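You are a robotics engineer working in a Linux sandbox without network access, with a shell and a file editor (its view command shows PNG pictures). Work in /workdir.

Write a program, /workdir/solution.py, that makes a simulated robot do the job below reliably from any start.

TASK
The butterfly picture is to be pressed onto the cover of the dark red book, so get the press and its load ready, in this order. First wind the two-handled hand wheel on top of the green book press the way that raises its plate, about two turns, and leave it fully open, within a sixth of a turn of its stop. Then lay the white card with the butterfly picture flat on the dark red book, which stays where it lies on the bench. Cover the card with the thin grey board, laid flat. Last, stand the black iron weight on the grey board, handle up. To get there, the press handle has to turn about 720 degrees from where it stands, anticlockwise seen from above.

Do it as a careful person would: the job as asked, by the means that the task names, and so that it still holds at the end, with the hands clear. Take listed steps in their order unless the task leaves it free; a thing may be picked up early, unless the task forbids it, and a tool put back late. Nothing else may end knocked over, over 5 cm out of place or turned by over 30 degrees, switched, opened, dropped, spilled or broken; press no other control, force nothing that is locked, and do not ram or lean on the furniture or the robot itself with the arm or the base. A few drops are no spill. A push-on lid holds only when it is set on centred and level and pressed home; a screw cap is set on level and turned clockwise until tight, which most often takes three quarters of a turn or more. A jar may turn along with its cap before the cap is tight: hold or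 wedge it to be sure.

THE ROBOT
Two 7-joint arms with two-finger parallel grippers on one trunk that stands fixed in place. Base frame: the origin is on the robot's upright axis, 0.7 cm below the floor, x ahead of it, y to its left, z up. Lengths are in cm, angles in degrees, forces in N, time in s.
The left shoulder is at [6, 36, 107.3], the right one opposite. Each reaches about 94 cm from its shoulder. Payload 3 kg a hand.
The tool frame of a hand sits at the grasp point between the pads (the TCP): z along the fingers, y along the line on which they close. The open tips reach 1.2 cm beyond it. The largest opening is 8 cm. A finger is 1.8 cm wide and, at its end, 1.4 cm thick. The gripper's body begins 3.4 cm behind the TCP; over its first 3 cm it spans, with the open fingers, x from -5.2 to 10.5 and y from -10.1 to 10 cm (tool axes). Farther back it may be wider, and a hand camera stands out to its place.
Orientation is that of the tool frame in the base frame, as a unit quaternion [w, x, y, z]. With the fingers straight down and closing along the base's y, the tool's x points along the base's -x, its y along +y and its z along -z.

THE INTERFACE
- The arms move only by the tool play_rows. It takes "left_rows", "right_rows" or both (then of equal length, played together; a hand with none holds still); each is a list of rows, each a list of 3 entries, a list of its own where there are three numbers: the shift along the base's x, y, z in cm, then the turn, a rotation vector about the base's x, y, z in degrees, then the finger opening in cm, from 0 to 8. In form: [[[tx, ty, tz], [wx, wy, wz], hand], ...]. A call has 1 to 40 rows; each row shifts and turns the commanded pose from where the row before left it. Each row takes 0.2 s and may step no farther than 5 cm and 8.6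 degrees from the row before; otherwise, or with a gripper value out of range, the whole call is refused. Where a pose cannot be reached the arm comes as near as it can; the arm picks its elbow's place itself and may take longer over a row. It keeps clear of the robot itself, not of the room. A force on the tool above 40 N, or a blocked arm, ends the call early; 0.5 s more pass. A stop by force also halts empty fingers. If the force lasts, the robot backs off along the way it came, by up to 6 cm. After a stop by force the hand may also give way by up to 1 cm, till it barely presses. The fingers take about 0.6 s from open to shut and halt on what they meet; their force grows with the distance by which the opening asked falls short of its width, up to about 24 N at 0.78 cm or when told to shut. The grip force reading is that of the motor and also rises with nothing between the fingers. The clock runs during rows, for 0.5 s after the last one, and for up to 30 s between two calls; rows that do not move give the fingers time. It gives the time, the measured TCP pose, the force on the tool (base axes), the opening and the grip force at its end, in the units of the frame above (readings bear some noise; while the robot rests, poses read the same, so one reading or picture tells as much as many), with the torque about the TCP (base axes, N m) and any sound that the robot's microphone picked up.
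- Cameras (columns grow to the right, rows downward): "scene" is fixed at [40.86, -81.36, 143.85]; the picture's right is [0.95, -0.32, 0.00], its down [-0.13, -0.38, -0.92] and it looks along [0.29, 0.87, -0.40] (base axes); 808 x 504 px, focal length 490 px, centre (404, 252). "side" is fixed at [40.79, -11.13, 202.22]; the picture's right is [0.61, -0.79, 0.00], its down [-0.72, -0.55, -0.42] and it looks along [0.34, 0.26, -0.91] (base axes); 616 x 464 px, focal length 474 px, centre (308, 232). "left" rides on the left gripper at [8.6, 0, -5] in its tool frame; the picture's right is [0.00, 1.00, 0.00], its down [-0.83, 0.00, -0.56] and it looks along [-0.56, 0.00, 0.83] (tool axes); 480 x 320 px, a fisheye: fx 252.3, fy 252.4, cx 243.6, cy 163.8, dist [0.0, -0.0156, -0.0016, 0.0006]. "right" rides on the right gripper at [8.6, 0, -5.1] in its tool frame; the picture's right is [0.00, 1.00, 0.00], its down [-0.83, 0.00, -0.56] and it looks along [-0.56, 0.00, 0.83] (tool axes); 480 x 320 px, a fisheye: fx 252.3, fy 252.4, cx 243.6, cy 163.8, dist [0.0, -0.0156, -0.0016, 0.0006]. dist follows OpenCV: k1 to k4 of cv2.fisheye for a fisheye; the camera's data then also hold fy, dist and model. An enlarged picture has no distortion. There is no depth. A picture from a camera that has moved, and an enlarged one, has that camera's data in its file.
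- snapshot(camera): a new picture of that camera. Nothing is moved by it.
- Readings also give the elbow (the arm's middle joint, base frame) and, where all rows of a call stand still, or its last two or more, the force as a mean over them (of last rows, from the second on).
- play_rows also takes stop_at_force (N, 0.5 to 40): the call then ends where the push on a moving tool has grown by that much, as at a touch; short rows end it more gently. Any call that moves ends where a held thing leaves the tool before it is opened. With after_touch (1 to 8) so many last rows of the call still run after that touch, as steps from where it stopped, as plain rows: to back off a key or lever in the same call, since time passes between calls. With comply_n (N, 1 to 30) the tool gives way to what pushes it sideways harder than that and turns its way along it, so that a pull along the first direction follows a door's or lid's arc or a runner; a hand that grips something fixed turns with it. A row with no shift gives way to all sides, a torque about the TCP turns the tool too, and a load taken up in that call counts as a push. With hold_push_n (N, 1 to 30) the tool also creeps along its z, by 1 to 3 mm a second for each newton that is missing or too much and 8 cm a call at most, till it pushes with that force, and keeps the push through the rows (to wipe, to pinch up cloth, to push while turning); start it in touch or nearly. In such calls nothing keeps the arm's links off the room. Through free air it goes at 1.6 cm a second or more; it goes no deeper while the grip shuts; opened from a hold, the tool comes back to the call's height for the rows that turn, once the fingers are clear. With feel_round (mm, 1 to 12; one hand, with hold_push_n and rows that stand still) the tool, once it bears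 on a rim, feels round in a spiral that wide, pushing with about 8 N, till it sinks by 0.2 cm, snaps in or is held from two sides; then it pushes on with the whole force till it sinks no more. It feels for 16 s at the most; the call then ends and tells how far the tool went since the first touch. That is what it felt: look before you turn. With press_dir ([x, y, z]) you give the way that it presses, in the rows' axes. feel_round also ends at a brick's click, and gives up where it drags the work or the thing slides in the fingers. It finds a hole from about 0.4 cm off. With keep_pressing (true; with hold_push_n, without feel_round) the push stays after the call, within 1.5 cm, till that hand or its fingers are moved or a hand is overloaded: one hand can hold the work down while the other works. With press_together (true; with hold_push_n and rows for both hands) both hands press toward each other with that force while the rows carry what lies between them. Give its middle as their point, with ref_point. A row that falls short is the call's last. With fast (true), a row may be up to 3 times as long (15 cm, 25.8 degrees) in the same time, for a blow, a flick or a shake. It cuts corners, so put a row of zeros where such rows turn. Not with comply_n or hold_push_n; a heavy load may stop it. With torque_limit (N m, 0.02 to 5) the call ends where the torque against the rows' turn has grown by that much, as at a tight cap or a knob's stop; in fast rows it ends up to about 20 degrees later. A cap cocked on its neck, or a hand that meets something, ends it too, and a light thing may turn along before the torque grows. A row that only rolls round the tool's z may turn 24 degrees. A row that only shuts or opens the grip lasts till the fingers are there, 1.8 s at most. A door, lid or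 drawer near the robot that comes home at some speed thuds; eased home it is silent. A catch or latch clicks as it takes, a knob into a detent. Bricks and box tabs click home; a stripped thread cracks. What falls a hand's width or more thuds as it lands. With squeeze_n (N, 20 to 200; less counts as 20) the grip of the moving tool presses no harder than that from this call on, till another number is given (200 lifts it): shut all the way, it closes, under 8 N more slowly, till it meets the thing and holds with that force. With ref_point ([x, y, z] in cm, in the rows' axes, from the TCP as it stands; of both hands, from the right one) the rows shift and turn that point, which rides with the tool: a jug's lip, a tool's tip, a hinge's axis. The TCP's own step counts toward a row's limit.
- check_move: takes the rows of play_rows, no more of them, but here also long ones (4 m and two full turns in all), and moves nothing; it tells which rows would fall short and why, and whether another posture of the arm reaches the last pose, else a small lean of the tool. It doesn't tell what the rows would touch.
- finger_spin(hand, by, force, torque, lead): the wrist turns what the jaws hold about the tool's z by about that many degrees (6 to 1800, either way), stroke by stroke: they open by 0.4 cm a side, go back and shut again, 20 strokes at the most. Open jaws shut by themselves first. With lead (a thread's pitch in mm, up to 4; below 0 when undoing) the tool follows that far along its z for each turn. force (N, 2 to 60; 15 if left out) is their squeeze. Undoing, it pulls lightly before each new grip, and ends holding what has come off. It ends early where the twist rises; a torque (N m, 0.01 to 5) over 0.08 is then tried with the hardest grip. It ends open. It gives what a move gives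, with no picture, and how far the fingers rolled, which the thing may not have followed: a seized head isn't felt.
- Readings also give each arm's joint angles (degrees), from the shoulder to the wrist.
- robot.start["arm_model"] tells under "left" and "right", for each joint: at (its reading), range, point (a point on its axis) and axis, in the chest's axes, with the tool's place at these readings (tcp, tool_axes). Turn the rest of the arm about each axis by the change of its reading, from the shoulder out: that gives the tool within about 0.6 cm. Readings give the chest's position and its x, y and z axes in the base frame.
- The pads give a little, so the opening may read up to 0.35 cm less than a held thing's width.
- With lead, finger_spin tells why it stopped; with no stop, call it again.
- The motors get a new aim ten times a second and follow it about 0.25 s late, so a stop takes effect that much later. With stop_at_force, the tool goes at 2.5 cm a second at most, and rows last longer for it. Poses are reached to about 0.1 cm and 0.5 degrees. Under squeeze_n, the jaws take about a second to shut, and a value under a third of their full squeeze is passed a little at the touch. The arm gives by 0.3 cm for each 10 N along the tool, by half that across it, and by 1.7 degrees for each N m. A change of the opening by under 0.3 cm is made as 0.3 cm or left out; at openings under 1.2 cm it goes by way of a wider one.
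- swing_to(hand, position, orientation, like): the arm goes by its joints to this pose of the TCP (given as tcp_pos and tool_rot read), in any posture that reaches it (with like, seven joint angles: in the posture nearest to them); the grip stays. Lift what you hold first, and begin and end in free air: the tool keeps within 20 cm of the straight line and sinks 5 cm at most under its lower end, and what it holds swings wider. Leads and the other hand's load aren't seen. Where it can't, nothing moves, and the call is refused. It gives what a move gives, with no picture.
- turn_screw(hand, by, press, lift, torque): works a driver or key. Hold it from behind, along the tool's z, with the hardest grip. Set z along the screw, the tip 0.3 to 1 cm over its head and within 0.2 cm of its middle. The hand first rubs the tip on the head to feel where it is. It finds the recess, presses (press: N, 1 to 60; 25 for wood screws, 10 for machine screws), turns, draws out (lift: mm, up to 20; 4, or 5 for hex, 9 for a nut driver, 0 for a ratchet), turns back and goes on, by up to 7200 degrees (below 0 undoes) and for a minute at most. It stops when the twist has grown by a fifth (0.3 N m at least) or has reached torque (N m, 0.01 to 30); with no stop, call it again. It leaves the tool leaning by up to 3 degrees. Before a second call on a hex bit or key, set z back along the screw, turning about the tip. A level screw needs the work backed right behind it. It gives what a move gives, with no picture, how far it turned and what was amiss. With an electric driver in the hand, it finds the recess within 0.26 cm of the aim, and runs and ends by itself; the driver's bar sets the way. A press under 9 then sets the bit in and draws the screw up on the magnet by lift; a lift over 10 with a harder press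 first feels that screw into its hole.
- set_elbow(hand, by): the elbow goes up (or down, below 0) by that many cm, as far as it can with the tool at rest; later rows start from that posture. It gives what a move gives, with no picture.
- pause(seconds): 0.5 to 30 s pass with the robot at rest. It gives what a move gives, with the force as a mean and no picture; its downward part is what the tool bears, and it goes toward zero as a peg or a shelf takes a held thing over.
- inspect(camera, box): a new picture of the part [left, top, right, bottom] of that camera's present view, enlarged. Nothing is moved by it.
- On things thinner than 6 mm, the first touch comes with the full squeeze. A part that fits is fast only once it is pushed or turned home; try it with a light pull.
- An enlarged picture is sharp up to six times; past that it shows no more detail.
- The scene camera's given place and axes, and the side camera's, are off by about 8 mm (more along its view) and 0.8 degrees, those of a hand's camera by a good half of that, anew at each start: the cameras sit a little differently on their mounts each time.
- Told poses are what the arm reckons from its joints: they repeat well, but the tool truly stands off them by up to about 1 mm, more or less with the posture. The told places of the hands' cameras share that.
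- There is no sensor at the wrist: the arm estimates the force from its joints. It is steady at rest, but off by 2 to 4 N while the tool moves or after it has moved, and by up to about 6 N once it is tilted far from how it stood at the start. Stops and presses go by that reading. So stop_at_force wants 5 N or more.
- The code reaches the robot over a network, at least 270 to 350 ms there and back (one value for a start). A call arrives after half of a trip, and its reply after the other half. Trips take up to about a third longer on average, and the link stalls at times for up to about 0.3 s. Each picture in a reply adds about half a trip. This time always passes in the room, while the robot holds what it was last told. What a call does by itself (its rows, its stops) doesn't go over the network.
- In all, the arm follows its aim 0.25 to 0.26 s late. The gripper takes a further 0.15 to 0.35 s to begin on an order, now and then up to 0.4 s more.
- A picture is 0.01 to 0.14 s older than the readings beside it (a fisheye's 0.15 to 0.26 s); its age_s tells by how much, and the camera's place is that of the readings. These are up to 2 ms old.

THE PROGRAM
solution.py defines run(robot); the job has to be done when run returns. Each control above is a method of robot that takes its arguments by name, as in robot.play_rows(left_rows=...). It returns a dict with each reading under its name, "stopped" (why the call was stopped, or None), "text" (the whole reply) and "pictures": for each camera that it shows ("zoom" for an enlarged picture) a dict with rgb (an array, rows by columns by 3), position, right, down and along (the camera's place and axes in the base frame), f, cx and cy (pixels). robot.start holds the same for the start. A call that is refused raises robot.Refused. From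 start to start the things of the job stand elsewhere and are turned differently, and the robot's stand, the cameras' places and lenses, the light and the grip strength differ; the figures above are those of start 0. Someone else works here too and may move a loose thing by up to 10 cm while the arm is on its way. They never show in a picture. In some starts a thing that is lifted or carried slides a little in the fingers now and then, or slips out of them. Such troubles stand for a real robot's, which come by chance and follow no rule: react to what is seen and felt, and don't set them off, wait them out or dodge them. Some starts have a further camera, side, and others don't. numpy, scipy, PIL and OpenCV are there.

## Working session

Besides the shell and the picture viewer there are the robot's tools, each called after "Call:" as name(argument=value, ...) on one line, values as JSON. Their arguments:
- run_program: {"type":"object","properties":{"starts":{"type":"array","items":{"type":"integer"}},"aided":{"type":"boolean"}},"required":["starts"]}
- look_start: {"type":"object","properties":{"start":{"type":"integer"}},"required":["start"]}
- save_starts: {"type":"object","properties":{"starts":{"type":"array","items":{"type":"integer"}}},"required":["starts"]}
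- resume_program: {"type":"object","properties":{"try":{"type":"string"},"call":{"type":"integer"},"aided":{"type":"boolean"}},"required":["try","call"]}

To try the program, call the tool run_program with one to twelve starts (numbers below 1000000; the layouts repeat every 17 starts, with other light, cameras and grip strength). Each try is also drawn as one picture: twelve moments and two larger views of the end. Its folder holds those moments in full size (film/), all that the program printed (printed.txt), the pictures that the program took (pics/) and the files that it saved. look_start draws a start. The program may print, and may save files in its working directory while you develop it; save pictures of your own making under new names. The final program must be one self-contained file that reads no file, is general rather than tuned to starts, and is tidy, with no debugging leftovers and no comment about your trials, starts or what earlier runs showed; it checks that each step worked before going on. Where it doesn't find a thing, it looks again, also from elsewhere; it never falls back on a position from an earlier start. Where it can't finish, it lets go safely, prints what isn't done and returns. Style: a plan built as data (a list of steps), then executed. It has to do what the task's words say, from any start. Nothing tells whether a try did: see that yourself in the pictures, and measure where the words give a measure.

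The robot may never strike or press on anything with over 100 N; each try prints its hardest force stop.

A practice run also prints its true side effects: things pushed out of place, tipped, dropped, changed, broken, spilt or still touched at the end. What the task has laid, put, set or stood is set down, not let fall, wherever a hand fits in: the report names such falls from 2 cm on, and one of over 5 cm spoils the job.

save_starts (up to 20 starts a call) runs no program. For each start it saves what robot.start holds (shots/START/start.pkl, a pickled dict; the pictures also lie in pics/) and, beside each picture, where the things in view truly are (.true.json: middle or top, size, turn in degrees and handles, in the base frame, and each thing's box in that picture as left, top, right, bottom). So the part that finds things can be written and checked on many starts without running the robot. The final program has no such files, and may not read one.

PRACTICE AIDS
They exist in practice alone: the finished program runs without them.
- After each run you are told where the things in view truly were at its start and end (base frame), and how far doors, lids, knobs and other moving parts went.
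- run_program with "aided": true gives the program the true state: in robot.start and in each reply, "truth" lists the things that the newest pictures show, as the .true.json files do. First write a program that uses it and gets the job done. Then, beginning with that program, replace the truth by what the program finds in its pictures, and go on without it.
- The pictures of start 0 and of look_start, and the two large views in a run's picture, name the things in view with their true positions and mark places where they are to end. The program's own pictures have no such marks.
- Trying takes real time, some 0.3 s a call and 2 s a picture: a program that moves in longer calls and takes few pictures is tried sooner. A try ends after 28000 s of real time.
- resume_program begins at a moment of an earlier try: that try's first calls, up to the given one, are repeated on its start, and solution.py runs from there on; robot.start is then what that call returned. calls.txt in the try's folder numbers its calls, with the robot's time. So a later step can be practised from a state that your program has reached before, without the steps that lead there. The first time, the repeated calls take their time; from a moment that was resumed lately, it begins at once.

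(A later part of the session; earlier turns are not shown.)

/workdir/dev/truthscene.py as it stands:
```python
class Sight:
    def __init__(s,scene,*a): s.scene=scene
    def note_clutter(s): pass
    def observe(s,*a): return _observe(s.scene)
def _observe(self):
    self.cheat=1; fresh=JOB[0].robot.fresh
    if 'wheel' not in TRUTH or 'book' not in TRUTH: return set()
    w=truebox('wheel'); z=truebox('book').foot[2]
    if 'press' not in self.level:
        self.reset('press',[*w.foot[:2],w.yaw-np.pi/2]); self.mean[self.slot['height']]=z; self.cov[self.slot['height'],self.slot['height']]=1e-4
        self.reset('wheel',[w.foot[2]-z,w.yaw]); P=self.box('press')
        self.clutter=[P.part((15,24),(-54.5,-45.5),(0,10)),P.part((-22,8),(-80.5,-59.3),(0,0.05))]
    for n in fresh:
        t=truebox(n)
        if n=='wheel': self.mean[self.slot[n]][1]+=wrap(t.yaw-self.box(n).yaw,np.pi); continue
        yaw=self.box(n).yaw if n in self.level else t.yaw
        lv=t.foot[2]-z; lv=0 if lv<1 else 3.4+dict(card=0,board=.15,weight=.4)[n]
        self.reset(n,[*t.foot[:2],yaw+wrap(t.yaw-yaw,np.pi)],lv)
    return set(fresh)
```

Call:
run_program(starts=[4,5,6,10,14,3], aided=true)

```text
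start 4: the program crashed; ended at 1 s after 1 calls; force stops 0; side effects: none; picture: runs/016_start4/film.png
truly, at the start (base frame, cm): press handle middle [86.8, 20.7, 108.8], turned to 720.0 degrees (shut 0.0, open 2340.0); mounted butterfly drawing middle [67.2, 13.7, 81.5], turned 86.0 degrees; red book middle [76.6, -8.1, 83.1], turned 86.0 degrees; cover board middle [73.8, -26.9, 81.6], turned -176.0 degrees; iron weight middle [88.1, -30.2, 85.3], turned -68.0 degrees
truly, at the end (base frame, cm): press handle middle [86.8, 20.7, 108.8], turned to 720.0 degrees (shut 0.0, open 2340.0); mounted butterfly drawing middle [67.2, 13.7, 81.5], turned 86.0 degrees; red book middle [76.6, -8.1, 83.1], turned 86.0 degrees; cover board middle [73.8, -26.9, 81.6], turned -176.0 degrees; iron weight middle [88.1, -30.2, 85.3], turned -68.0 degrees
truly, parts that move: press handle turns from 0 (shut) to 2340 (open) degrees: 720 at the start, 720 to 720 on the way, 720 at the end
Traceback (most recent call last):
  File "solution.py", line 1592, in run
    try: _run(Spy(robot))
         ~~~~^^^^^^^^^^^^
  File "solution.py", line 1510, in run
    if not carry_out(job, step):
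           ~~~~~~~~~^^^^^^^^^^^
  File "solution.py", line 1497, in carry_out
    step.act()
    ~~~~~~~~^^
  File "solution.py", line 1544, in new
    try: r=old(self,*a,**k)
           ~~~^^^^^^^^^^^^^
  File "solution.py", line 1160, in survey
    self.look(arm, "press")
    ~~~~~~~~~^^^^^^^^^^^^^^
  File "solution.py", line 1544, in new
    try: r=old(self,*a,**k)
           ~~~^^^^^^^^^^^^^
  File "solution.py", line 1060, in look
    self.seen = sight.observe(name)
                ~~~~~~~~~~~~~^^^^^^
  File "solution.py", line 662, in observe
    elif (name == subject or handy) and self.spot(name):
                                        ~~~~~~~~~^^^^^^
  File "solution.py", line 780, in spot
    misses = self.trace(trial, name, leeway, share)
  File "solution.py", line 816, in trace
    return misses if fits and self.has_face(name, scene.box(name, mean), covers) else None
                              ~~~~~~~~~~~~~^^^^^^^^^^^^^^^^^^^^^^^^^^^^^^^^^^^^^
  File "solution.py", line 827, in has_face
    self.note2(name, np.ptp(np.percentile(tint[:, 1], [10, 90])), likeness(name, tint).mean())
    ^^^^^^^^^^
AttributeError: 'Sight' object has no attribute 'note2'. Did you mean: 'note'?

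start 5: the program crashed; ended at 1 s after 1 calls; force stops 0; side effects: none; picture: runs/016_start5/film.png
truly, at the start (base frame, cm): press handle middle [82.6, 16.3, 108.9], turned to 720.0 degrees (shut 0.0, open 2340.0); mounted butterfly drawing middle [62.7, 18.7, 81.6], turned 96.0 degrees; red book middle [72.0, -12.6, 83.2], turned 85.0 degrees; cover board middle [57.8, -29.8, 81.7], turned 173.0 degrees; iron weight middle [72.1, -35.8, 85.4], turned -133.0 degrees
truly, at the end (base frame, cm): press handle middle [82.6, 16.3, 108.9], turned to 720.0 degrees (shut 0.0, open 2340.0); mounted butterfly drawing middle [62.7, 18.7, 81.6], turned 96.0 degrees; red book middle [72.0, -12.6, 83.2], turned 85.0 degrees; cover board middle [57.8, -29.8, 81.7], turned 173.0 degrees; iron weight middle [72.1, -35.8, 85.4], turned -133.0 degrees
truly, parts that move: press handle turns from 0 (shut) to 2340 (open) degrees: 720 at the start, 720 to 720 on the way, 720 at the end
Traceback (most recent call last):
  File "solution.py", line 1592, in run
    try: _run(Spy(robot))
         ~~~~^^^^^^^^^^^^
  File "solution.py", line 1510, in run
    if not carry_out(job, step):
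           ~~~~~~~~~^^^^^^^^^^^
  File "solution.py", line 1497, in carry_out
    step.act()
    ~~~~~~~~^^
  File "solution.py", line 1544, in new
    try: r=old(self,*a,**k)
           ~~~^^^^^^^^^^^^^
  File "solution.py", line 1160, in survey
    self.look(arm, "press")
    ~~~~~~~~~^^^^^^^^^^^^^^
  File "solution.py", line 1544, in new
    try: r=old(self,*a,**k)
           ~~~^^^^^^^^^^^^^
  File "solution.py", line 1060, in look
    self.seen = sight.observe(name)
                ~~~~~~~~~~~~~^^^^^^
  File "solution.py", line 662, in observe
    elif (name == subject or handy) and self.spot(name):
                                        ~~~~~~~~~^^^^^^
  File "solution.py", line 780, in spot
    misses = self.trace(trial, name, leeway, share)
  File "solution.py", line 816, in trace
    return misses if fits and self.has_face(name, scene.box(name, mean), covers) else None
                              ~~~~~~~~~~~~~^^^^^^^^^^^^^^^^^^^^^^^^^^^^^^^^^^^^^
  File "solution.py", line 827, in has_face
    self.note2(name, np.ptp(np.percentile(tint[:, 1], [10, 90])), likeness(name, tint).mean())
    ^^^^^^^^^^
AttributeError: 'Sight' object has no attribute 'note2'. Did you mean: 'note'?

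start 6: the program crashed; ended at 1 s after 1 calls; force stops 0; side effects: none; picture: runs/016_start6/film.png
truly, at the start (base frame, cm): press handle middle [77.2, 32.5, 110.2], turned to 720.0 degrees (shut 0.0, open 2340.0); mounted butterfly drawing middle [59.2, 21.3, 82.9], turned 95.0 degrees; red book middle [67.5, 1.0, 84.6], turned 95.0 degrees; cover board middle [72.4, -16.7, 83.0], turned -2.0 degrees; iron weight middle [85.7, -18.0, 86.7], turned 141.0 degrees
truly, at the end (base frame, cm): press handle middle [77.2, 32.5, 110.2], turned to 720.0 degrees (shut 0.0, open 2340.0); mounted butterfly drawing middle [59.2, 21.3, 82.9], turned 95.0 degrees; red book middle [67.5, 1.0, 84.6], turned 95.0 degrees; cover board middle [72.4, -16.7, 83.0], turned -2.0 degrees; iron weight middle [85.7, -18.0, 86.7], turned 141.0 degrees
truly, parts that move: press handle turns from 0 (shut) to 2340 (open) degrees: 720 at the start, 720 to 720 on the way, 720 at the end
Traceback (most recent call last):
  File "solution.py", line 1592, in run
    try: _run(Spy(robot))
         ~~~~^^^^^^^^^^^^
  File "solution.py", line 1510, in run
    if not carry_out(job, step):
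           ~~~~~~~~~^^^^^^^^^^^
  File "solution.py", line 1497, in carry_out
    step.act()
    ~~~~~~~~^^
  File "solution.py", line 1544, in new
    try: r=old(self,*a,**k)
           ~~~^^^^^^^^^^^^^
  File "solution.py", line 1160, in survey
    self.look(arm, "press")
    ~~~~~~~~~^^^^^^^^^^^^^^
  File "solution.py", line 1544, in new
    try: r=old(self,*a,**k)
           ~~~^^^^^^^^^^^^^
  File "solution.py", line 1060, in look
    self.seen = sight.observe(name)
                ~~~~~~~~~~~~~^^^^^^
  File "solution.py", line 662, in observe
    elif (name == subject or handy) and self.spot(name):
                                        ~~~~~~~~~^^^^^^
  File "solution.py", line 780, in spot
    misses = self.trace(trial, name, leeway, share)
  File "solution.py", line 816, in trace
    return misses if fits and self.has_face(name, scene.box(name, mean), covers) else None
                              ~~~~~~~~~~~~~^^^^^^^^^^^^^^^^^^^^^^^^^^^^^^^^^^^^^
  File "solution.py", line 827, in has_face
    self.note2(name, np.ptp(np.percentile(tint[:, 1], [10, 90])), likeness(name, tint).mean())
    ^^^^^^^^^^
AttributeError: 'Sight' object has no attribute 'note2'. Did you mean: 'note'?

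start 10: the program crashed; ended at 0 s after 1 calls; force stops 0; side effects: none; picture: runs/016_start10/film.png
truly, at the start (base frame, cm): press handle middle [83.0, 18.7, 109.2], turned to 720.0 degrees (shut 0.0, open 2340.0); mounted butterfly drawing middle [63.5, 11.5, 81.9], turned 86.0 degrees; red book middle [81.7, -14.5, 83.5], turned -89.0 degrees; cover board middle [62.0, -31.1, 82.0], turned -97.0 degrees; iron weight middle [79.9, -34.2, 85.7], turned -100.0 degrees
truly, at the end (base frame, cm): press handle middle [83.0, 18.7, 109.2], turned to 720.0 degrees (shut 0.0, open 2340.0); mounted butterfly drawing middle [63.5, 11.5, 81.9], turned 86.0 degrees; red book middle [81.7, -14.5, 83.5], turned -89.0 degrees; cover board middle [62.0, -31.1, 82.0], turned -97.0 degrees; iron weight middle [79.9, -34.2, 85.7], turned -100.0 degrees
truly, parts that move: press handle turns from 0 (shut) to 2340 (open) degrees: 720 at the start, 720 to 720 on the way, 720 at the end
Traceback (most recent call last):
  File "solution.py", line 1592, in run
    try: _run(Spy(robot))
         ~~~~^^^^^^^^^^^^
  File "solution.py", line 1510, in run
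    if not carry_out(job, step):
           ~~~~~~~~~^^^^^^^^^^^
  File "solution.py", line 1497, in carry_out
    step.act()
    ~~~~~~~~^^
  File "solution.py", line 1544, in new
    try: r=old(self,*a,**k)
           ~~~^^^^^^^^^^^^^
  File "solution.py", line 1160, in survey
    self.look(arm, "press")
    ~~~~~~~~~^^^^^^^^^^^^^^
  File "solution.py", line 1544, in new
    try: r=old(self,*a,**k)
           ~~~^^^^^^^^^^^^^
  File "solution.py", line 1060, in look
    self.seen = sight.observe(name)
                ~~~~~~~~~~~~~^^^^^^
  File "solution.py", line 662, in observe
    elif (name == subject or handy) and self.spot(name):
                                        ~~~~~~~~~^^^^^^
  File "solution.py", line 780, in spot
    misses = self.trace(trial, name, leeway, share)
  File "solution.py", line 816, in trace
    return misses if fits and self.has_face(name, scene.box(name, mean), covers) else None
                              ~~~~~~~~~~~~~^^^^^^^^^^^^^^^^^^^^^^^^^^^^^^^^^^^^^
  File "solution.py", line 827, in has_face
    self.note2(name, np.ptp(np.percentile(tint[:, 1], [10, 90])), likeness(name, tint).mean())
    ^^^^^^^^^^
AttributeError: 'Sight' object has no attribute 'note2'. Did you mean: 'note'?

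start 14: the program crashed; ended at 1 s after 1 calls; force stops 0; side effects: none; picture: runs/016_start14/film.png
truly, at the start (base frame, cm): press handle middle [51.2, 73.4, 108.4], turned to 720.0 degrees (shut 0.0, open 2340.0); mounted butterfly drawing middle [42.9, 54.5, 81.1], turned 133.0 degrees; red book middle [65.2, 46.5, 82.7], turned 133.0 degrees; cover board middle [76.1, 31.7, 81.1], turned -69.0 degrees; iron weight middle [93.7, 39.0, 84.9], turned 46.0 degrees
truly, at the end (base frame, cm): press handle middle [51.2, 73.4, 108.4], turned to 720.0 degrees (shut 0.0, open 2340.0); mounted butterfly drawing middle [42.9, 54.5, 81.1], turned 133.0 degrees; red book middle [65.2, 46.5, 82.7], turned 133.0 degrees; cover board middle [76.1, 31.7, 81.1], turned -69.0 degrees; iron weight middle [93.7, 39.0, 84.9], turned 46.0 degrees
truly, parts that move: press handle turns from 0 (shut) to 2340 (open) degrees: 720 at the start, 720 to 720 on the way, 720 at the end
Traceback (most recent call last):
  File "solution.py", line 1592, in run
    try: _run(Spy(robot))
         ~~~~^^^^^^^^^^^^
  File "solution.py", line 1510, in run
    if not carry_out(job, step):
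           ~~~~~~~~~^^^^^^^^^^^
  File "solution.py", line 1497, in carry_out
    step.act()
    ~~~~~~~~^^
  File "solution.py", line 1544, in new
    try: r=old(self,*a,**k)
           ~~~^^^^^^^^^^^^^
  File "solution.py", line 1160, in survey
    self.look(arm, "press")
    ~~~~~~~~~^^^^^^^^^^^^^^
  File "solution.py", line 1544, in new
    try: r=old(self,*a,**k)
           ~~~^^^^^^^^^^^^^
  File "solution.py", line 1060, in look
    self.seen = sight.observe(name)
                ~~~~~~~~~~~~~^^^^^^
  File "solution.py", line 662, in observe
    elif (name == subject or handy) and self.spot(name):
                                        ~~~~~~~~~^^^^^^
  File "solution.py", line 780, in spot
    misses = self.trace(trial, name, leeway, share)
  File "solution.py", line 816, in trace
    return misses if fits and self.has_face(name, scene.box(name, mean), covers) else None
                              ~~~~~~~~~~~~~^^^^^^^^^^^^^^^^^^^^^^^^^^^^^^^^^^^^^
  File "solution.py", line 827, in has_face
    self.note2(name, np.ptp(np.percentile(tint[:, 1], [10, 90])), likeness(name, tint).mean())
    ^^^^^^^^^^
AttributeError: 'Sight' object has no attribute 'note2'. Did you mean: 'note'?

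start 3: the program crashed; ended at 1 s after 1 calls; force stops 0; side effects: none; picture: runs/016_start3/film.png
truly, at the start (base frame, cm): press handle middle [87.1, 13.3, 109.9], turned to 720.0 degrees (shut 0.0, open 2340.0); mounted butterfly drawing middle [67.4, 7.4, 82.7], turned 84.0 degrees; red book middle [76.0, -14.7, 84.3], turned 84.0 degrees; cover board middle [66.5, -35.3, 82.7], turned 86.0 degrees; iron weight middle [82.3, -29.5, 86.4], turned -34.0 degrees
truly, at the end (base frame, cm): press handle middle [87.1, 13.3, 109.9], turned to 720.0 degrees (shut 0.0, open 2340.0); mounted butterfly drawing middle [67.4, 7.4, 82.7], turned 84.0 degrees; red book middle [76.0, -14.7, 84.3], turned 84.0 degrees; cover board middle [66.5, -35.3, 82.7], turned 86.0 degrees; iron weight middle [82.3, -29.5, 86.4], turned -34.0 degrees
truly, parts that move: press handle turns from 0 (shut) to 2340 (open) degrees: 720 at the start, 720 to 720 on the way, 720 at the end
Traceback (most recent call last):
  File "solution.py", line 1592, in run
    try: _run(Spy(robot))
         ~~~~^^^^^^^^^^^^
  File "solution.py", line 1510, in run
    if not carry_out(job, step):
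           ~~~~~~~~~^^^^^^^^^^^
  File "solution.py", line 1497, in carry_out
    step.act()
    ~~~~~~~~^^
  File "solution.py", line 1544, in new
    try: r=old(self,*a,**k)
           ~~~^^^^^^^^^^^^^
  File "solution.py", line 1160, in survey
    self.look(arm, "press")
    ~~~~~~~~~^^^^^^^^^^^^^^
  File "solution.py", line 1544, in new
    try: r=old(self,*a,**k)
           ~~~^^^^^^^^^^^^^
  File "solution.py", line 1060, in look
    self.seen = sight.observe(name)
                ~~~~~~~~~~~~~^^^^^^
  File "solution.py", line 662, in observe
    elif (name == subject or handy) and self.spot(name):
                                        ~~~~~~~~~^^^^^^
  File "solution.py", line 780, in spot
    misses = self.trace(trial, name, leeway, share)
  File "solution.py", line 816, in trace
    return misses if fits and self.has_face(name, scene.box(name, mean), covers) else None
                              ~~~~~~~~~~~~~^^^^^^^^^^^^^^^^^^^^^^^^^^^^^^^^^^^^^
  File "solution.py", line 827, in has_face
    self.note2(name, np.ptp(np.percentile(tint[:, 1], [10, 90])), likeness(name, tint).mean())
    ^^^^^^^^^^
AttributeError: 'Sight' object has no attribute 'note2'. Did you mean: 'note'?
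```

```bash
cd /workdir && ls && wc -l src/*.py && cat dev/build.py && cat src/a_head.py src/b_arm.py
```

```text
dev
pics
runs
shots
solution.py
src
start0
  178 src/a_head.py
  161 src/b_arm.py
   69 src/c_move.py
   98 src/e_scene.py
  339 src/e_sight.py
  108 src/f_ways.py
  182 src/g_robot.py
  380 src/h_job.py
 1515 total
import sys,glob
mode=sys.argv[1] if len(sys.argv)>1 else 'final'
def text(mode):
    s=''.join(open(f).read() for f in sorted(glob.glob('/workdir/src/*.py')))
    if mode in('truth','watch'): s+='\n'+open('/workdir/dev/watch.py').read()
    if mode=='truth': s+='\n'+open('/workdir/dev/truthscene.py').read()
    if 'nowheel' in sys.argv: s+='\nJob.press_is_open=lambda s:True\n'
    return s
if __name__=='__main__': open('/workdir/solution.py','w').write(text(mode))
"""Open the book press, then stack card, board and weight on the red book.

Lengths are in cm and angles in radians, in the robot's base frame unless noted.
"""
from contextlib import suppress
from copy import copy
from dataclasses import dataclass, replace
from functools import partial
from itertools import cycle, product

import cv2
import numpy as np
from scipy.spatial.transform import Rotation

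DEG = np.pi / 180
UP = np.array([0.0, 0.0, 1.0])

# Length, width and height of the things; of the weight, its block without the handle.
SIZES = {
    "press": (24.3, 39.8, 2.6),
    "wheel": (27.0, 2.0, 2.0),
    "card": (14.8, 10.5, 0.15),
    "board": (15.5, 11.0, 0.25),
    "book": (21.8, 15.6, 3.4),
    "weight": (9.75, 4.7, 3.4),
    "pot": (8.0, 8.0, 10.0),
    "endpaper": (30.0, 21.0, 0.05),
}
BENCH_HEIGHT = 82.0         # a first guess; it is measured by sight and touch
BENCH_FRONT = 25.0          # the press is bolted down this far behind the bench's front edge
WEIGHT_BAR = 7.1            # the weight's handle, above its foot
WHEEL_RADIUS = 13.5
WHEEL_BAR = 29.5            # the crossbar above the bench, two turns before the stop
WHEEL_LEAD = 1.0            # its rise in one turn
GRIP_TOP = 7.2              # the tops of the brass grips above the crossbar
TIP = 1.2                   # the finger tips beyond the TCP
FINGER = 1.4                # a finger's thickness at its tip


class Trouble(Exception):
    """An attempt at a step did not work."""


class Lost(Trouble):
    """A thing was not seen from anywhere."""


# ---------------------------------------------------------------- geometry

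def unit(v):
    v = np.asarray(v, float)
    return v / np.linalg.norm(v, axis=-1, keepdims=True)


def wrap(angle, period=2 * np.pi):
    return (angle + period / 2) % period - period / 2


def heading(yaw):
    return np.stack([np.cos(yaw), np.sin(yaw), 0 * yaw], -1)


def bearing(v):
    return np.arctan2(v[1], v[0])


def slope(yaw, pitch):
    """The direction that runs along yaw and falls by pitch."""
    return heading(yaw) * np.cos(pitch) - UP * np.sin(pitch)


def turning(rotvec):
    return Rotation.from_rotvec(rotvec).as_matrix()


def turn_between(a, b):
    """The rotation vector that takes orientation a to b."""
    return Rotation.from_matrix(b @ np.swapaxes(a, -1, -2)).as_rotvec()


def tool_axes(z, y):
    """The orientation with the fingers along z that closes as nearly along y as it can."""
    z = unit(z)
    y = unit(y - z * (y @ z))
    return np.stack([np.cross(y, z), y, z], 1)


def leaning(yaw, pitch):
    """The orientation that points along yaw, down by pitch, with the fingers side by side."""
    return tool_axes(slope(yaw, pitch), heading(yaw + np.pi / 2))


@dataclass
class Pose:
    """A place and orientation of the tool, with the finger opening."""
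    p: np.ndarray
    R: np.ndarray
    gap: float

    def shifted(self, by):
        return replace(self, p=self.p + by)

    def opened(self, gap):
        return replace(self, gap=gap)


def subdivide(poses, step=3.0, turn=6 * DEG):
    """The poses after the first, with enough in between to keep each step short."""
    out = []
    for a, b in zip(poses, poses[1:]):
        w = turn_between(a.R, b.R)
        n = int(max(np.linalg.norm(b.p - a.p) / step, np.linalg.norm(w) / turn) + 0.999) or 1
        out += [Pose(a.p + (b.p - a.p) * t, turning(w * t) @ a.R, a.gap + (b.gap - a.gap) * t)
                for t in np.arange(1, n + 1) / n]
    return out


@dataclass
class Box:
    """An upright box: the middle of its foot, the direction of its length, and its size."""
    foot: np.ndarray
    yaw: float
    size: tuple

    @property
    def axes(self):
        return np.array([heading(self.yaw), heading(self.yaw + np.pi / 2), UP])

    @property
    def top(self):
        return self.foot + UP * self.size[2]

    def shifted(self, by):
        return replace(self, foot=self.foot + by)

    def local(self, points):
        return (points - self.foot) @ self.axes.T

    def world(self, points):
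        return self.foot + np.asarray(points, float) @ self.axes

    def distance(self, points):
        """Signed distance of points from the box."""
        half = np.array(self.size) / 2
        d = np.abs(self.local(points) - UP * half[2]) - half
        return np.linalg.norm(np.maximum(d, 0), axis=-1) + np.minimum(d.max(-1), 0)

    def hides(self, points, eye):
        """Whether the box stands between each point and the eye."""
        half = np.array(self.size) / 2
        a, b = (self.local(p) - UP * half[2] for p in (points, eye))
        near, far = ((side * half - a) / (b - a + 1e-9) for side in (-1, 1))
        enter, leave = np.minimum(near, far).max(-1), np.maximum(near, far).min(-1)
        return (enter < leave) & (leave > 0.002) & (enter < 1)

    def outline(self, count=9):
        """Points round the top face."""
        t, one = np.linspace(-1, 1, count)[:-1], np.ones(count - 1)
        x, y = np.concatenate([t, one, -t, -one]), np.concatenate([-one, t, one, -t])
        return self.world(np.stack([x / 2, y / 2, np.ones_like(x)], 1) * self.size)

    def part(self, xs, ys, zs):
        """The box that spans these ranges in this one's frame."""
        size = tuple(float(np.ptp(r)) for r in (xs, ys, zs))
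        return Box(self.world([np.mean(xs), np.mean(ys), min(zs)]), self.yaw, size)


def clearance(points, boxes):
    return np.min([box.distance(points) for box in boxes], axis=0)


def apart(box, others):
    """The least distance between a box and the others, as seen from above."""
    def gap(a, b):
        d = np.abs(a.local(b.outline())[:, :2]) - np.array(a.size[:2]) / 2
        return (np.linalg.norm(np.maximum(d, 0), axis=1) + np.minimum(d.max(1), 0)).min()

    return min(min(gap(box, other), gap(other, box)) for other in others)


# ---------------------------------------------------------------- arms

REACH = 81.0                # from the shoulder to the back of the wrist
PALM = np.array(
    [(x, y, -3.4) for x in (-2.0, 2.0) for y in np.linspace(-10.1, 10.1, 17)]
    + list(product((-3.2, 3.2), np.linspace(-10.3, 10.3, 7), (-6.0, -9.5)))
    + list(product((-5.2,), (-2.2, 2.2), (-5.0, -9.8)))
    + [(x, y, z) for x, z in ((10.6, -5.8), (8.2, -3.8), (7.0, -5.8)) for y in (-1.5, 1.5)])
HAND = np.concatenate([PALM[::4], [(0.0, -5.0, TIP), (0.0, 5.0, TIP)]])
MOUNT = [Box(np.array([2.0, 0.0, 68.0]), 0.0, (30.0, 100.0, 6.5)),
         Box(np.array([-6.0, 0.0, 74.0]), 0.0, (10.0, 8.0, 110.0))]


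def finger_points(pose):
    """Corners of both fingers."""
    h = pose.gap / 2
    shape = [(x, side * (h + y), z) for x in (-0.9, 0.9) for side in (-1, 1)
             for y, z in ((0, TIP), (FINGER, TIP), (2.0, -1.0), (2.7, -3.2))]
    return pose.p + np.array(shape) @ pose.R.T


def palm_points(pose):
    return pose.p + PALM @ pose.R.T


def hand_room(poses, boxes, fingers=True):
    """How near the hand comes to the boxes in any of the poses."""
    parts = (palm_points, finger_points) if fingers else (palm_points,)
    return clearance(np.concatenate([part(pose) for pose in poses for part in parts]), boxes).min()


class Chain:
    """Kinematics of one arm, for many postures at a time."""
    RADII = np.array([6.5] * 5 + [6.0] * 5 + [5.5] * 6 + [5.2, 4.8])

    def __init__(self, model, chest, chest_axes):
        A = np.array(chest_axes, float).T
        self.home = np.radians(model["at"])
        self.low, self.high = np.radians(model["range"]).T
        self.points = np.array(model["point"]) @ A.T + chest
        self.axes = unit(np.array(model["axis"]) @ A.T)
        self.tcp = A @ model["tcp"] + chest
        self.R = Rotation.from_matrix(A @ np.array(model["tool_axes"]).T).as_matrix()
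        self.cross = np.array([np.cross(np.eye(3), axis) for axis in self.axes])
        self.shoulder = self.points[1]
        self.wrist_back = (self.tcp - self.points[5]) @ self.R[:, 2]

    def may_reach(self, pose):
        """A quick test that rules out poses too far away."""
        return np.linalg.norm(pose.p - pose.R[:, 2] * self.wrist_back - self.shoulder) < REACH

    def forward(self, q):
        """The tool's places and orientations, and the joints' points and axes."""
        d = (q - self.home)[:, :, None, None]
        steps = np.eye(3) + np.sin(d) * self.cross + (1 - np.cos(d)) * (self.cross @ self.cross)
        R, t = np.tile(np.eye(3), (len(q), 1, 1)), np.zeros((len(q), 3))
        points, axes = np.empty((2, len(q), 7, 3))
        for j in range(7):
            points[:, j], axes[:, j] = R @ self.points[j] + t, R @ self.axes[j]
            R = R @ steps[:, j]
            t = points[:, j] - R @ self.points[j]
        return R @ self.tcp + t, R @ self.R, points, axes

    def solve(self, pose, q, rounds):
        """Least joint motion from q toward the pose: postures, misses and Jacobians."""
        for done in range(rounds + 1):
            p, R, points, axes = self.forward(q)
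            error = np.concatenate([(pose.p - p) / 30, turn_between(R, pose.R)], 1)
            rows = np.concatenate([np.cross(axes, p[:, None] - points) / 30, axes], 2)
            miss = 30 * np.linalg.norm(error, axis=1)
            if done == rounds or miss.max() < 0.03:
                return q, miss, rows
            damping = (1e-4 + 5e-5 * miss ** 2)[:, None, None] * np.eye(6)
            for _ in range(2):
                normal = rows.transpose(0, 2, 1) @ rows + damping
                dq = (rows @ np.linalg.solve(normal, error[..., None]))[..., 0]
                stuck = ((q <= self.low) & (dq < 0)) | ((q >= self.high) & (dq > 0))
                if not stuck.any():
                    break
                rows = rows * ~stuck[..., None]
            dq /= np.maximum(1, np.abs(dq).max(1, keepdims=True) / 0.4)
            q = np.clip(q + dq, self.low, self.high)

    def postures(self, pose, count=48):
        """Distinct postures that reach the pose."""
        q = np.random.default_rng(0).uniform(self.low, self.high, (count, 7))
        q[:, :3] = self.home[:3] + 0.5 * q[:, :3]
        q, miss, _ = self.solve(pose, q, 30)
        q = q[miss < 0.1]
        return q[np.unique(np.round(q / 0.3), axis=0, return_index=True)[1]]

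    def spheres(self, q):
        """Middles of the spheres that cover the links, and points on the hand."""
        p, R, points, axes = self.forward(q)
        shoulder, upper, elbow, wrist = (points[:, j] for j in (1, 2, 3, 4))
        back = axes[:, 4] * np.sign(np.sum(axes[:, 4] * (elbow - wrist), 1, keepdims=True))
        middles = ([shoulder + s * axes[:, 1] for s in (-6, 6)]
                   + [shoulder + t * (upper - shoulder) for t in (0.35, 0.65, 0.9)]
                   + [elbow + s * axes[:, 3] for s in (-5.5, 5.5)]
                   + [wrist + d * back for d in (36, 29, 22)]
                   + [wrist + d * back + s * axes[:, 5] for d in (12, 0) for s in (-5, 5)]
                   + [p - d * R[:, :, 2] for d in (24.5, 20, 16, 12.5)])
        return np.stack(middles, 1), p[:, None] + HAND @ R.transpose(0, 2, 1)

    def bulk(self, q):
        """The spheres of one posture, for the other arm to keep off."""
        middles, hand = self.spheres(q[None])
        return (np.concatenate([middles[0], hand[0]]),
                np.concatenate([self.RADII, np.full(len(HAND), 3.0)]))

    def room(self, q, boxes, other, with_hand=False):
        """For each posture, the arm's distance from the boxes, itself and the other arm."""
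        middles, hand = self.spheres(q)
        points = np.concatenate([middles, hand], 1)
        radii = np.concatenate([self.RADII, np.zeros(hand.shape[1])])
        count = len(radii) if with_hand else len(self.RADII)
        column = Box(self.shoulder - 34 * UP, 0.0, (15.0, 15.0, 40.0))
        apart = np.linalg.norm(points[:, :, None] - other[0], axis=-1) - other[1]
        folded = np.linalg.norm(points[:, 14:, None] - middles[:, None, :5], axis=-1) - 6.5
        return np.min([(clearance(points[:, :count], boxes) - radii[:count]).min(1),
                       (clearance(points[:, 5:], MOUNT + [column]) - radii[5:]).min(1) - 1,
                       (apart.min(2) - radii).min(1) - 3,
                       (folded.min(2) - radii[14:]).min(1) - 1], axis=0)

    def follow(self, poses, q, boxes, other):
        """Run postures along the poses as the controller does.

        Gives the ease of each (1 at best, 0 or less where it fails) and where it ends.
        """
        q, ease = q.copy(), np.ones(len(q))
        for pose in poses[:1] + subdivide(poses):
            live = np.flatnonzero(ease > 0)
            if not len(live):
                break
            new, miss, rows = self.solve(pose, q[live], 4)
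            ease[live] = np.min([
                ease[live], (0.3 - miss) / 0.1,
                np.minimum(new - self.low, self.high - new).min(1) / (15 * DEG),
                np.linalg.svd(rows, compute_uv=False)[:, -1] / 0.15,
                (40 * DEG - np.abs(new - q[live]).max(1)) / (20 * DEG),
                (self.room(new, boxes, other) - 0.3) / 4], axis=0)
            q[live] = new
        return ease, q

    def route(self, start, goal, boxes, other):
        """Postures, a short swing apart, that lead clear of the boxes from start to goal."""
        def line(a, b, step):
            return np.linspace(a, b, int(np.abs(b - a).max() / step) + 2)[1:]

        middle = (start + goal) / 2
        spread = np.linspace(0, 1.2, 300)[:, None] * np.random.default_rng(0).normal(size=(300, 7))
        need = min(6.0, self.room(np.array([start, goal]), boxes, other, True).min() - 0.5)
        for via in np.clip(middle + spread, self.low + 0.1, self.high - 0.1):
            path = np.concatenate([line(start, via, 0.06), line(via, goal, 0.06)])
            if self.room(path, boxes, other, True).min() > need:
                if np.allclose(via, middle):
                    return line(start, goal, 1.0)
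                return np.concatenate([line(start, via, 1.0), line(via, goal, 1.0)])
        raise Trouble("no clear way for the arm")
```

```bash
cd /workdir && cat src/c_move.py src/e_scene.py
```

```text
class Arm:
    """One arm of the robot, as last read."""

    def __init__(self, robot, name):
        start = robot.start
        self.robot, self.name, self.gap, self.loaded = robot, name, 8.0, False
        self.chain = Chain(start["arm_model"][name], np.array(start["chest position"]),
                           start["chest axes"])
        self.read(start)

    def read(self, reply):
        w, x, y, z = reply[f"{self.name}_tool_rot"]
        self.pose = Pose(np.array(reply[f"{self.name}_tcp_pos"], float),
                         Rotation.from_quat([x, y, z, w]).as_matrix(), self.gap)
        self.q = np.radians(reply[f"{self.name}_joint angles"])
        self.width = reply[f"{self.name}_width"]
        self.squeeze = reply[f"{self.name}_gripper_force"]
        self.force = np.array(reply.get(f"{self.name}_mean force",
                                        reply[f"{self.name}_wrist_force"]))

    def move(self, *poses, step=3.5, turn=6 * DEG, **options):
        """Play rows through the poses. True if a touch that was asked for ended them."""
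        path = [self.pose] + subdivide([self.pose, *poses], step, turn)
        rows = [[(b.p - a.p).tolist(), np.degrees(turn_between(a.R, b.R)).tolist(),
                 float(np.clip(b.gap, 0, 8))] for a, b in zip(path, path[1:])]
        for first in range(0, len(rows), 40):
            part = rows[first:first + 40]
            reply = self.robot.play_rows(**{f"{self.name}_rows": part}, **options)
            self.gap = part[-1][2]
            self.read(reply)
            if reply["stopped"]:
                if "as was asked" in reply["stopped"]:
                    return True
                raise Trouble(reply["stopped"])
        if np.linalg.norm(self.pose.p - poses[-1].p) > 1.5:
            raise Trouble(f"the {self.name} hand fell short of its aim")
        return False

    def creep(self, *poses):
        """Move slowly where nothing should be met."""
        if self.move(*poses, step=1.0, turn=3 * DEG, stop_at_force=14):
            raise Trouble(f"the {self.name} hand has met something")

    def holds(self):
        return self.width > 0.04 and self.squeeze > 5

    def set_gap(self, gap):
        self.gap = self.pose.gap = min(gap, 8.0)
        self.move(self.pose, self.pose, self.pose)

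    def settle(self):
        """The force on the tool at rest."""
        self.read(self.robot.pause(seconds=0.5))
        return self.force

    def swing(self, q):
        """Go by the joints to a posture."""
        p, R, _, _ = self.chain.forward(q[None])
        x, y, z, w = Rotation.from_matrix(R[0]).as_quat().tolist()
        try:
            reply = self.robot.swing_to(hand=self.name, position=p[0].tolist(),
                                        orientation=[w, x, y, z], like=np.degrees(q).tolist())
        except self.robot.Refused as refusal:
            raise Trouble(f"no swing: {refusal}") from None
        self.read(reply)
        if reply["stopped"]:
            raise Trouble(reply["stopped"])


# ---------------------------------------------------------------- what stands where

# The room and the press as ranges along, across and above the press; "along" leads away
# from the robot. The ranges of FURNITURE count from the bench's front edge instead.
FURNITURE = [((0, 55), (-150, 27), (-80, 0)), ((-6.0, 0), (-150, 14), (-20, -4.3)),
             ((-10, 0), (-150, -7), (-14, -9)), ((-200, 65), (28, 40), (-80, 150)),
             ((55, 65), (-200, 40), (-80, 150))]
PRESS = [((-12.5, 12.5), (-20.5, 20.5), (0, 3.5)), ((-12, 12), (-15.5, 15.5), (0, 12)),
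         ((-3, 3), (-20, 20), (0, 25))]
LOOSE = ("book", "card", "board", "weight")
LEVELS = dict(zip(LOOSE, np.cumsum([0] + [SIZES[name][2] for name in LOOSE])))     # when stacked


class Scene:
    """Places of the things and errors of the hand cameras, kept in one Kalman filter."""
    SPREADS = {"left": [0.45] * 3 + [0.45 * DEG] * 3, "right": [0.45] * 3 + [0.45 * DEG] * 3,
               "shake": [0.05] * 3 + [0.08 * DEG] * 3,
               "height": [1.5], "press": [2.0, 2.0, 6 * DEG],
               "wheel": [0.7, 8 * DEG], **{name: [1.5, 1.5, 8 * DEG] for name in LOOSE}}

    def __init__(self):
        ends = np.cumsum([len(spread) for spread in self.SPREADS.values()])
        self.slot = {name: slice(end - len(spread), end)
                     for (name, spread), end in zip(self.SPREADS.items(), ends)}
        self.mean = np.zeros(ends[-1])
        self.cov = np.diag(np.concatenate(list(self.SPREADS.values())) ** 2)
        self.mean[self.slot["height"]] = BENCH_HEIGHT
        self.mean[self.slot["wheel"]] = WHEEL_BAR, 0.0
        self.level = {}         # for each thing found so far, its foot above the bench
        self.clutter = []       # other things on the bench
        self.wood = {}          # the bench's colour in each camera

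    def copy(self):
        twin = copy(self)
        twin.mean, twin.cov, twin.level = self.mean.copy(), self.cov.copy(), dict(self.level)
        return twin

    def value(self, name, mean=None):
        return (self.mean if mean is None else mean)[self.slot[name]]

    def box(self, name, mean=None):
        height = self.value("height", mean)[0]
        if name == "wheel":
            rise, yaw = self.value("wheel", mean)
            return Box(np.append(self.value("press", mean)[:2], height + rise), yaw, SIZES[name])
        x, y, yaw = self.value(name, mean)
        return Box(np.array([x, y, height + self.level[name]]), yaw, SIZES[name])

    @property
    def bench(self):
        """The frame at the bench's front edge, before the press."""
        press = self.box("press")
        return Box(press.world([-BENCH_FRONT, 0, 0]), press.yaw, (0, 0, 0))

    def obstacles(self, *but):
        bench, press = self.bench, self.box("press")
        width = 2.5 if "wheel" in self.level else 15
        boxes = {"wheel": self.box("wheel").part((-15, 15), (-width, width), (-4, GRIP_TOP + 0.5))}
        if "book" in self.level:
            boxes["book"] = self.box("book")
        if "weight" in self.level:
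            boxes["weight"] = self.box("weight").part((-5, 5), (-2.5, 2.5), (0, WEIGHT_BAR + 0.6))
        return ([bench.part(*ranges) for ranges in FURNITURE[("bench" in but):]]
                + [press.part(*ranges) for ranges in PRESS] + self.clutter
                + [box for name, box in boxes.items() if name not in but])

    def reset(self, name, values, level=0.0):
        """Start afresh on a thing that is about at these values."""
        slot = self.slot[name]
        self.mean[slot], self.level[name] = values, level
        self.cov[slot, :] = self.cov[:, slot] = 0
        self.cov[slot, slot] = np.diag(np.square(self.SPREADS[name]))

    def expect(self, name, box, level):
        """The robot has moved a thing to about this place."""
        self.reset(name, [*box.foot[:2], box.yaw], level)

    def carry_along(self, before):
        """The book has been moved from this place, with all that lies on it."""
        book = self.box("book")
        for name in filter(self.level.get, LOOSE):
            box = self.box(name)
            foot, yaw = book.world(before.local(box.foot)), box.yaw + book.yaw - before.yaw
            self.expect(name, Box(foot, yaw, box.size), self.level[name])

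    def turn_wheel(self, angle):
        slot = self.slot["wheel"]
        self.mean[slot] += [WHEEL_LEAD * angle / (2 * np.pi), angle]
        self.cov[slot, slot] += np.diag([0.01, 1.5 * DEG]) ** 2

    def touched(self, name, height):
        """The finger tips have met a thing's top at this height."""
        column = self.cov[:, self.slot["height"].start].copy()
        gain = column / (column[self.slot["height"].start] + 0.12 ** 2)
        self.mean += gain * (height - self.box(name).top[2])
        self.cov -= np.outer(gain, column)
```

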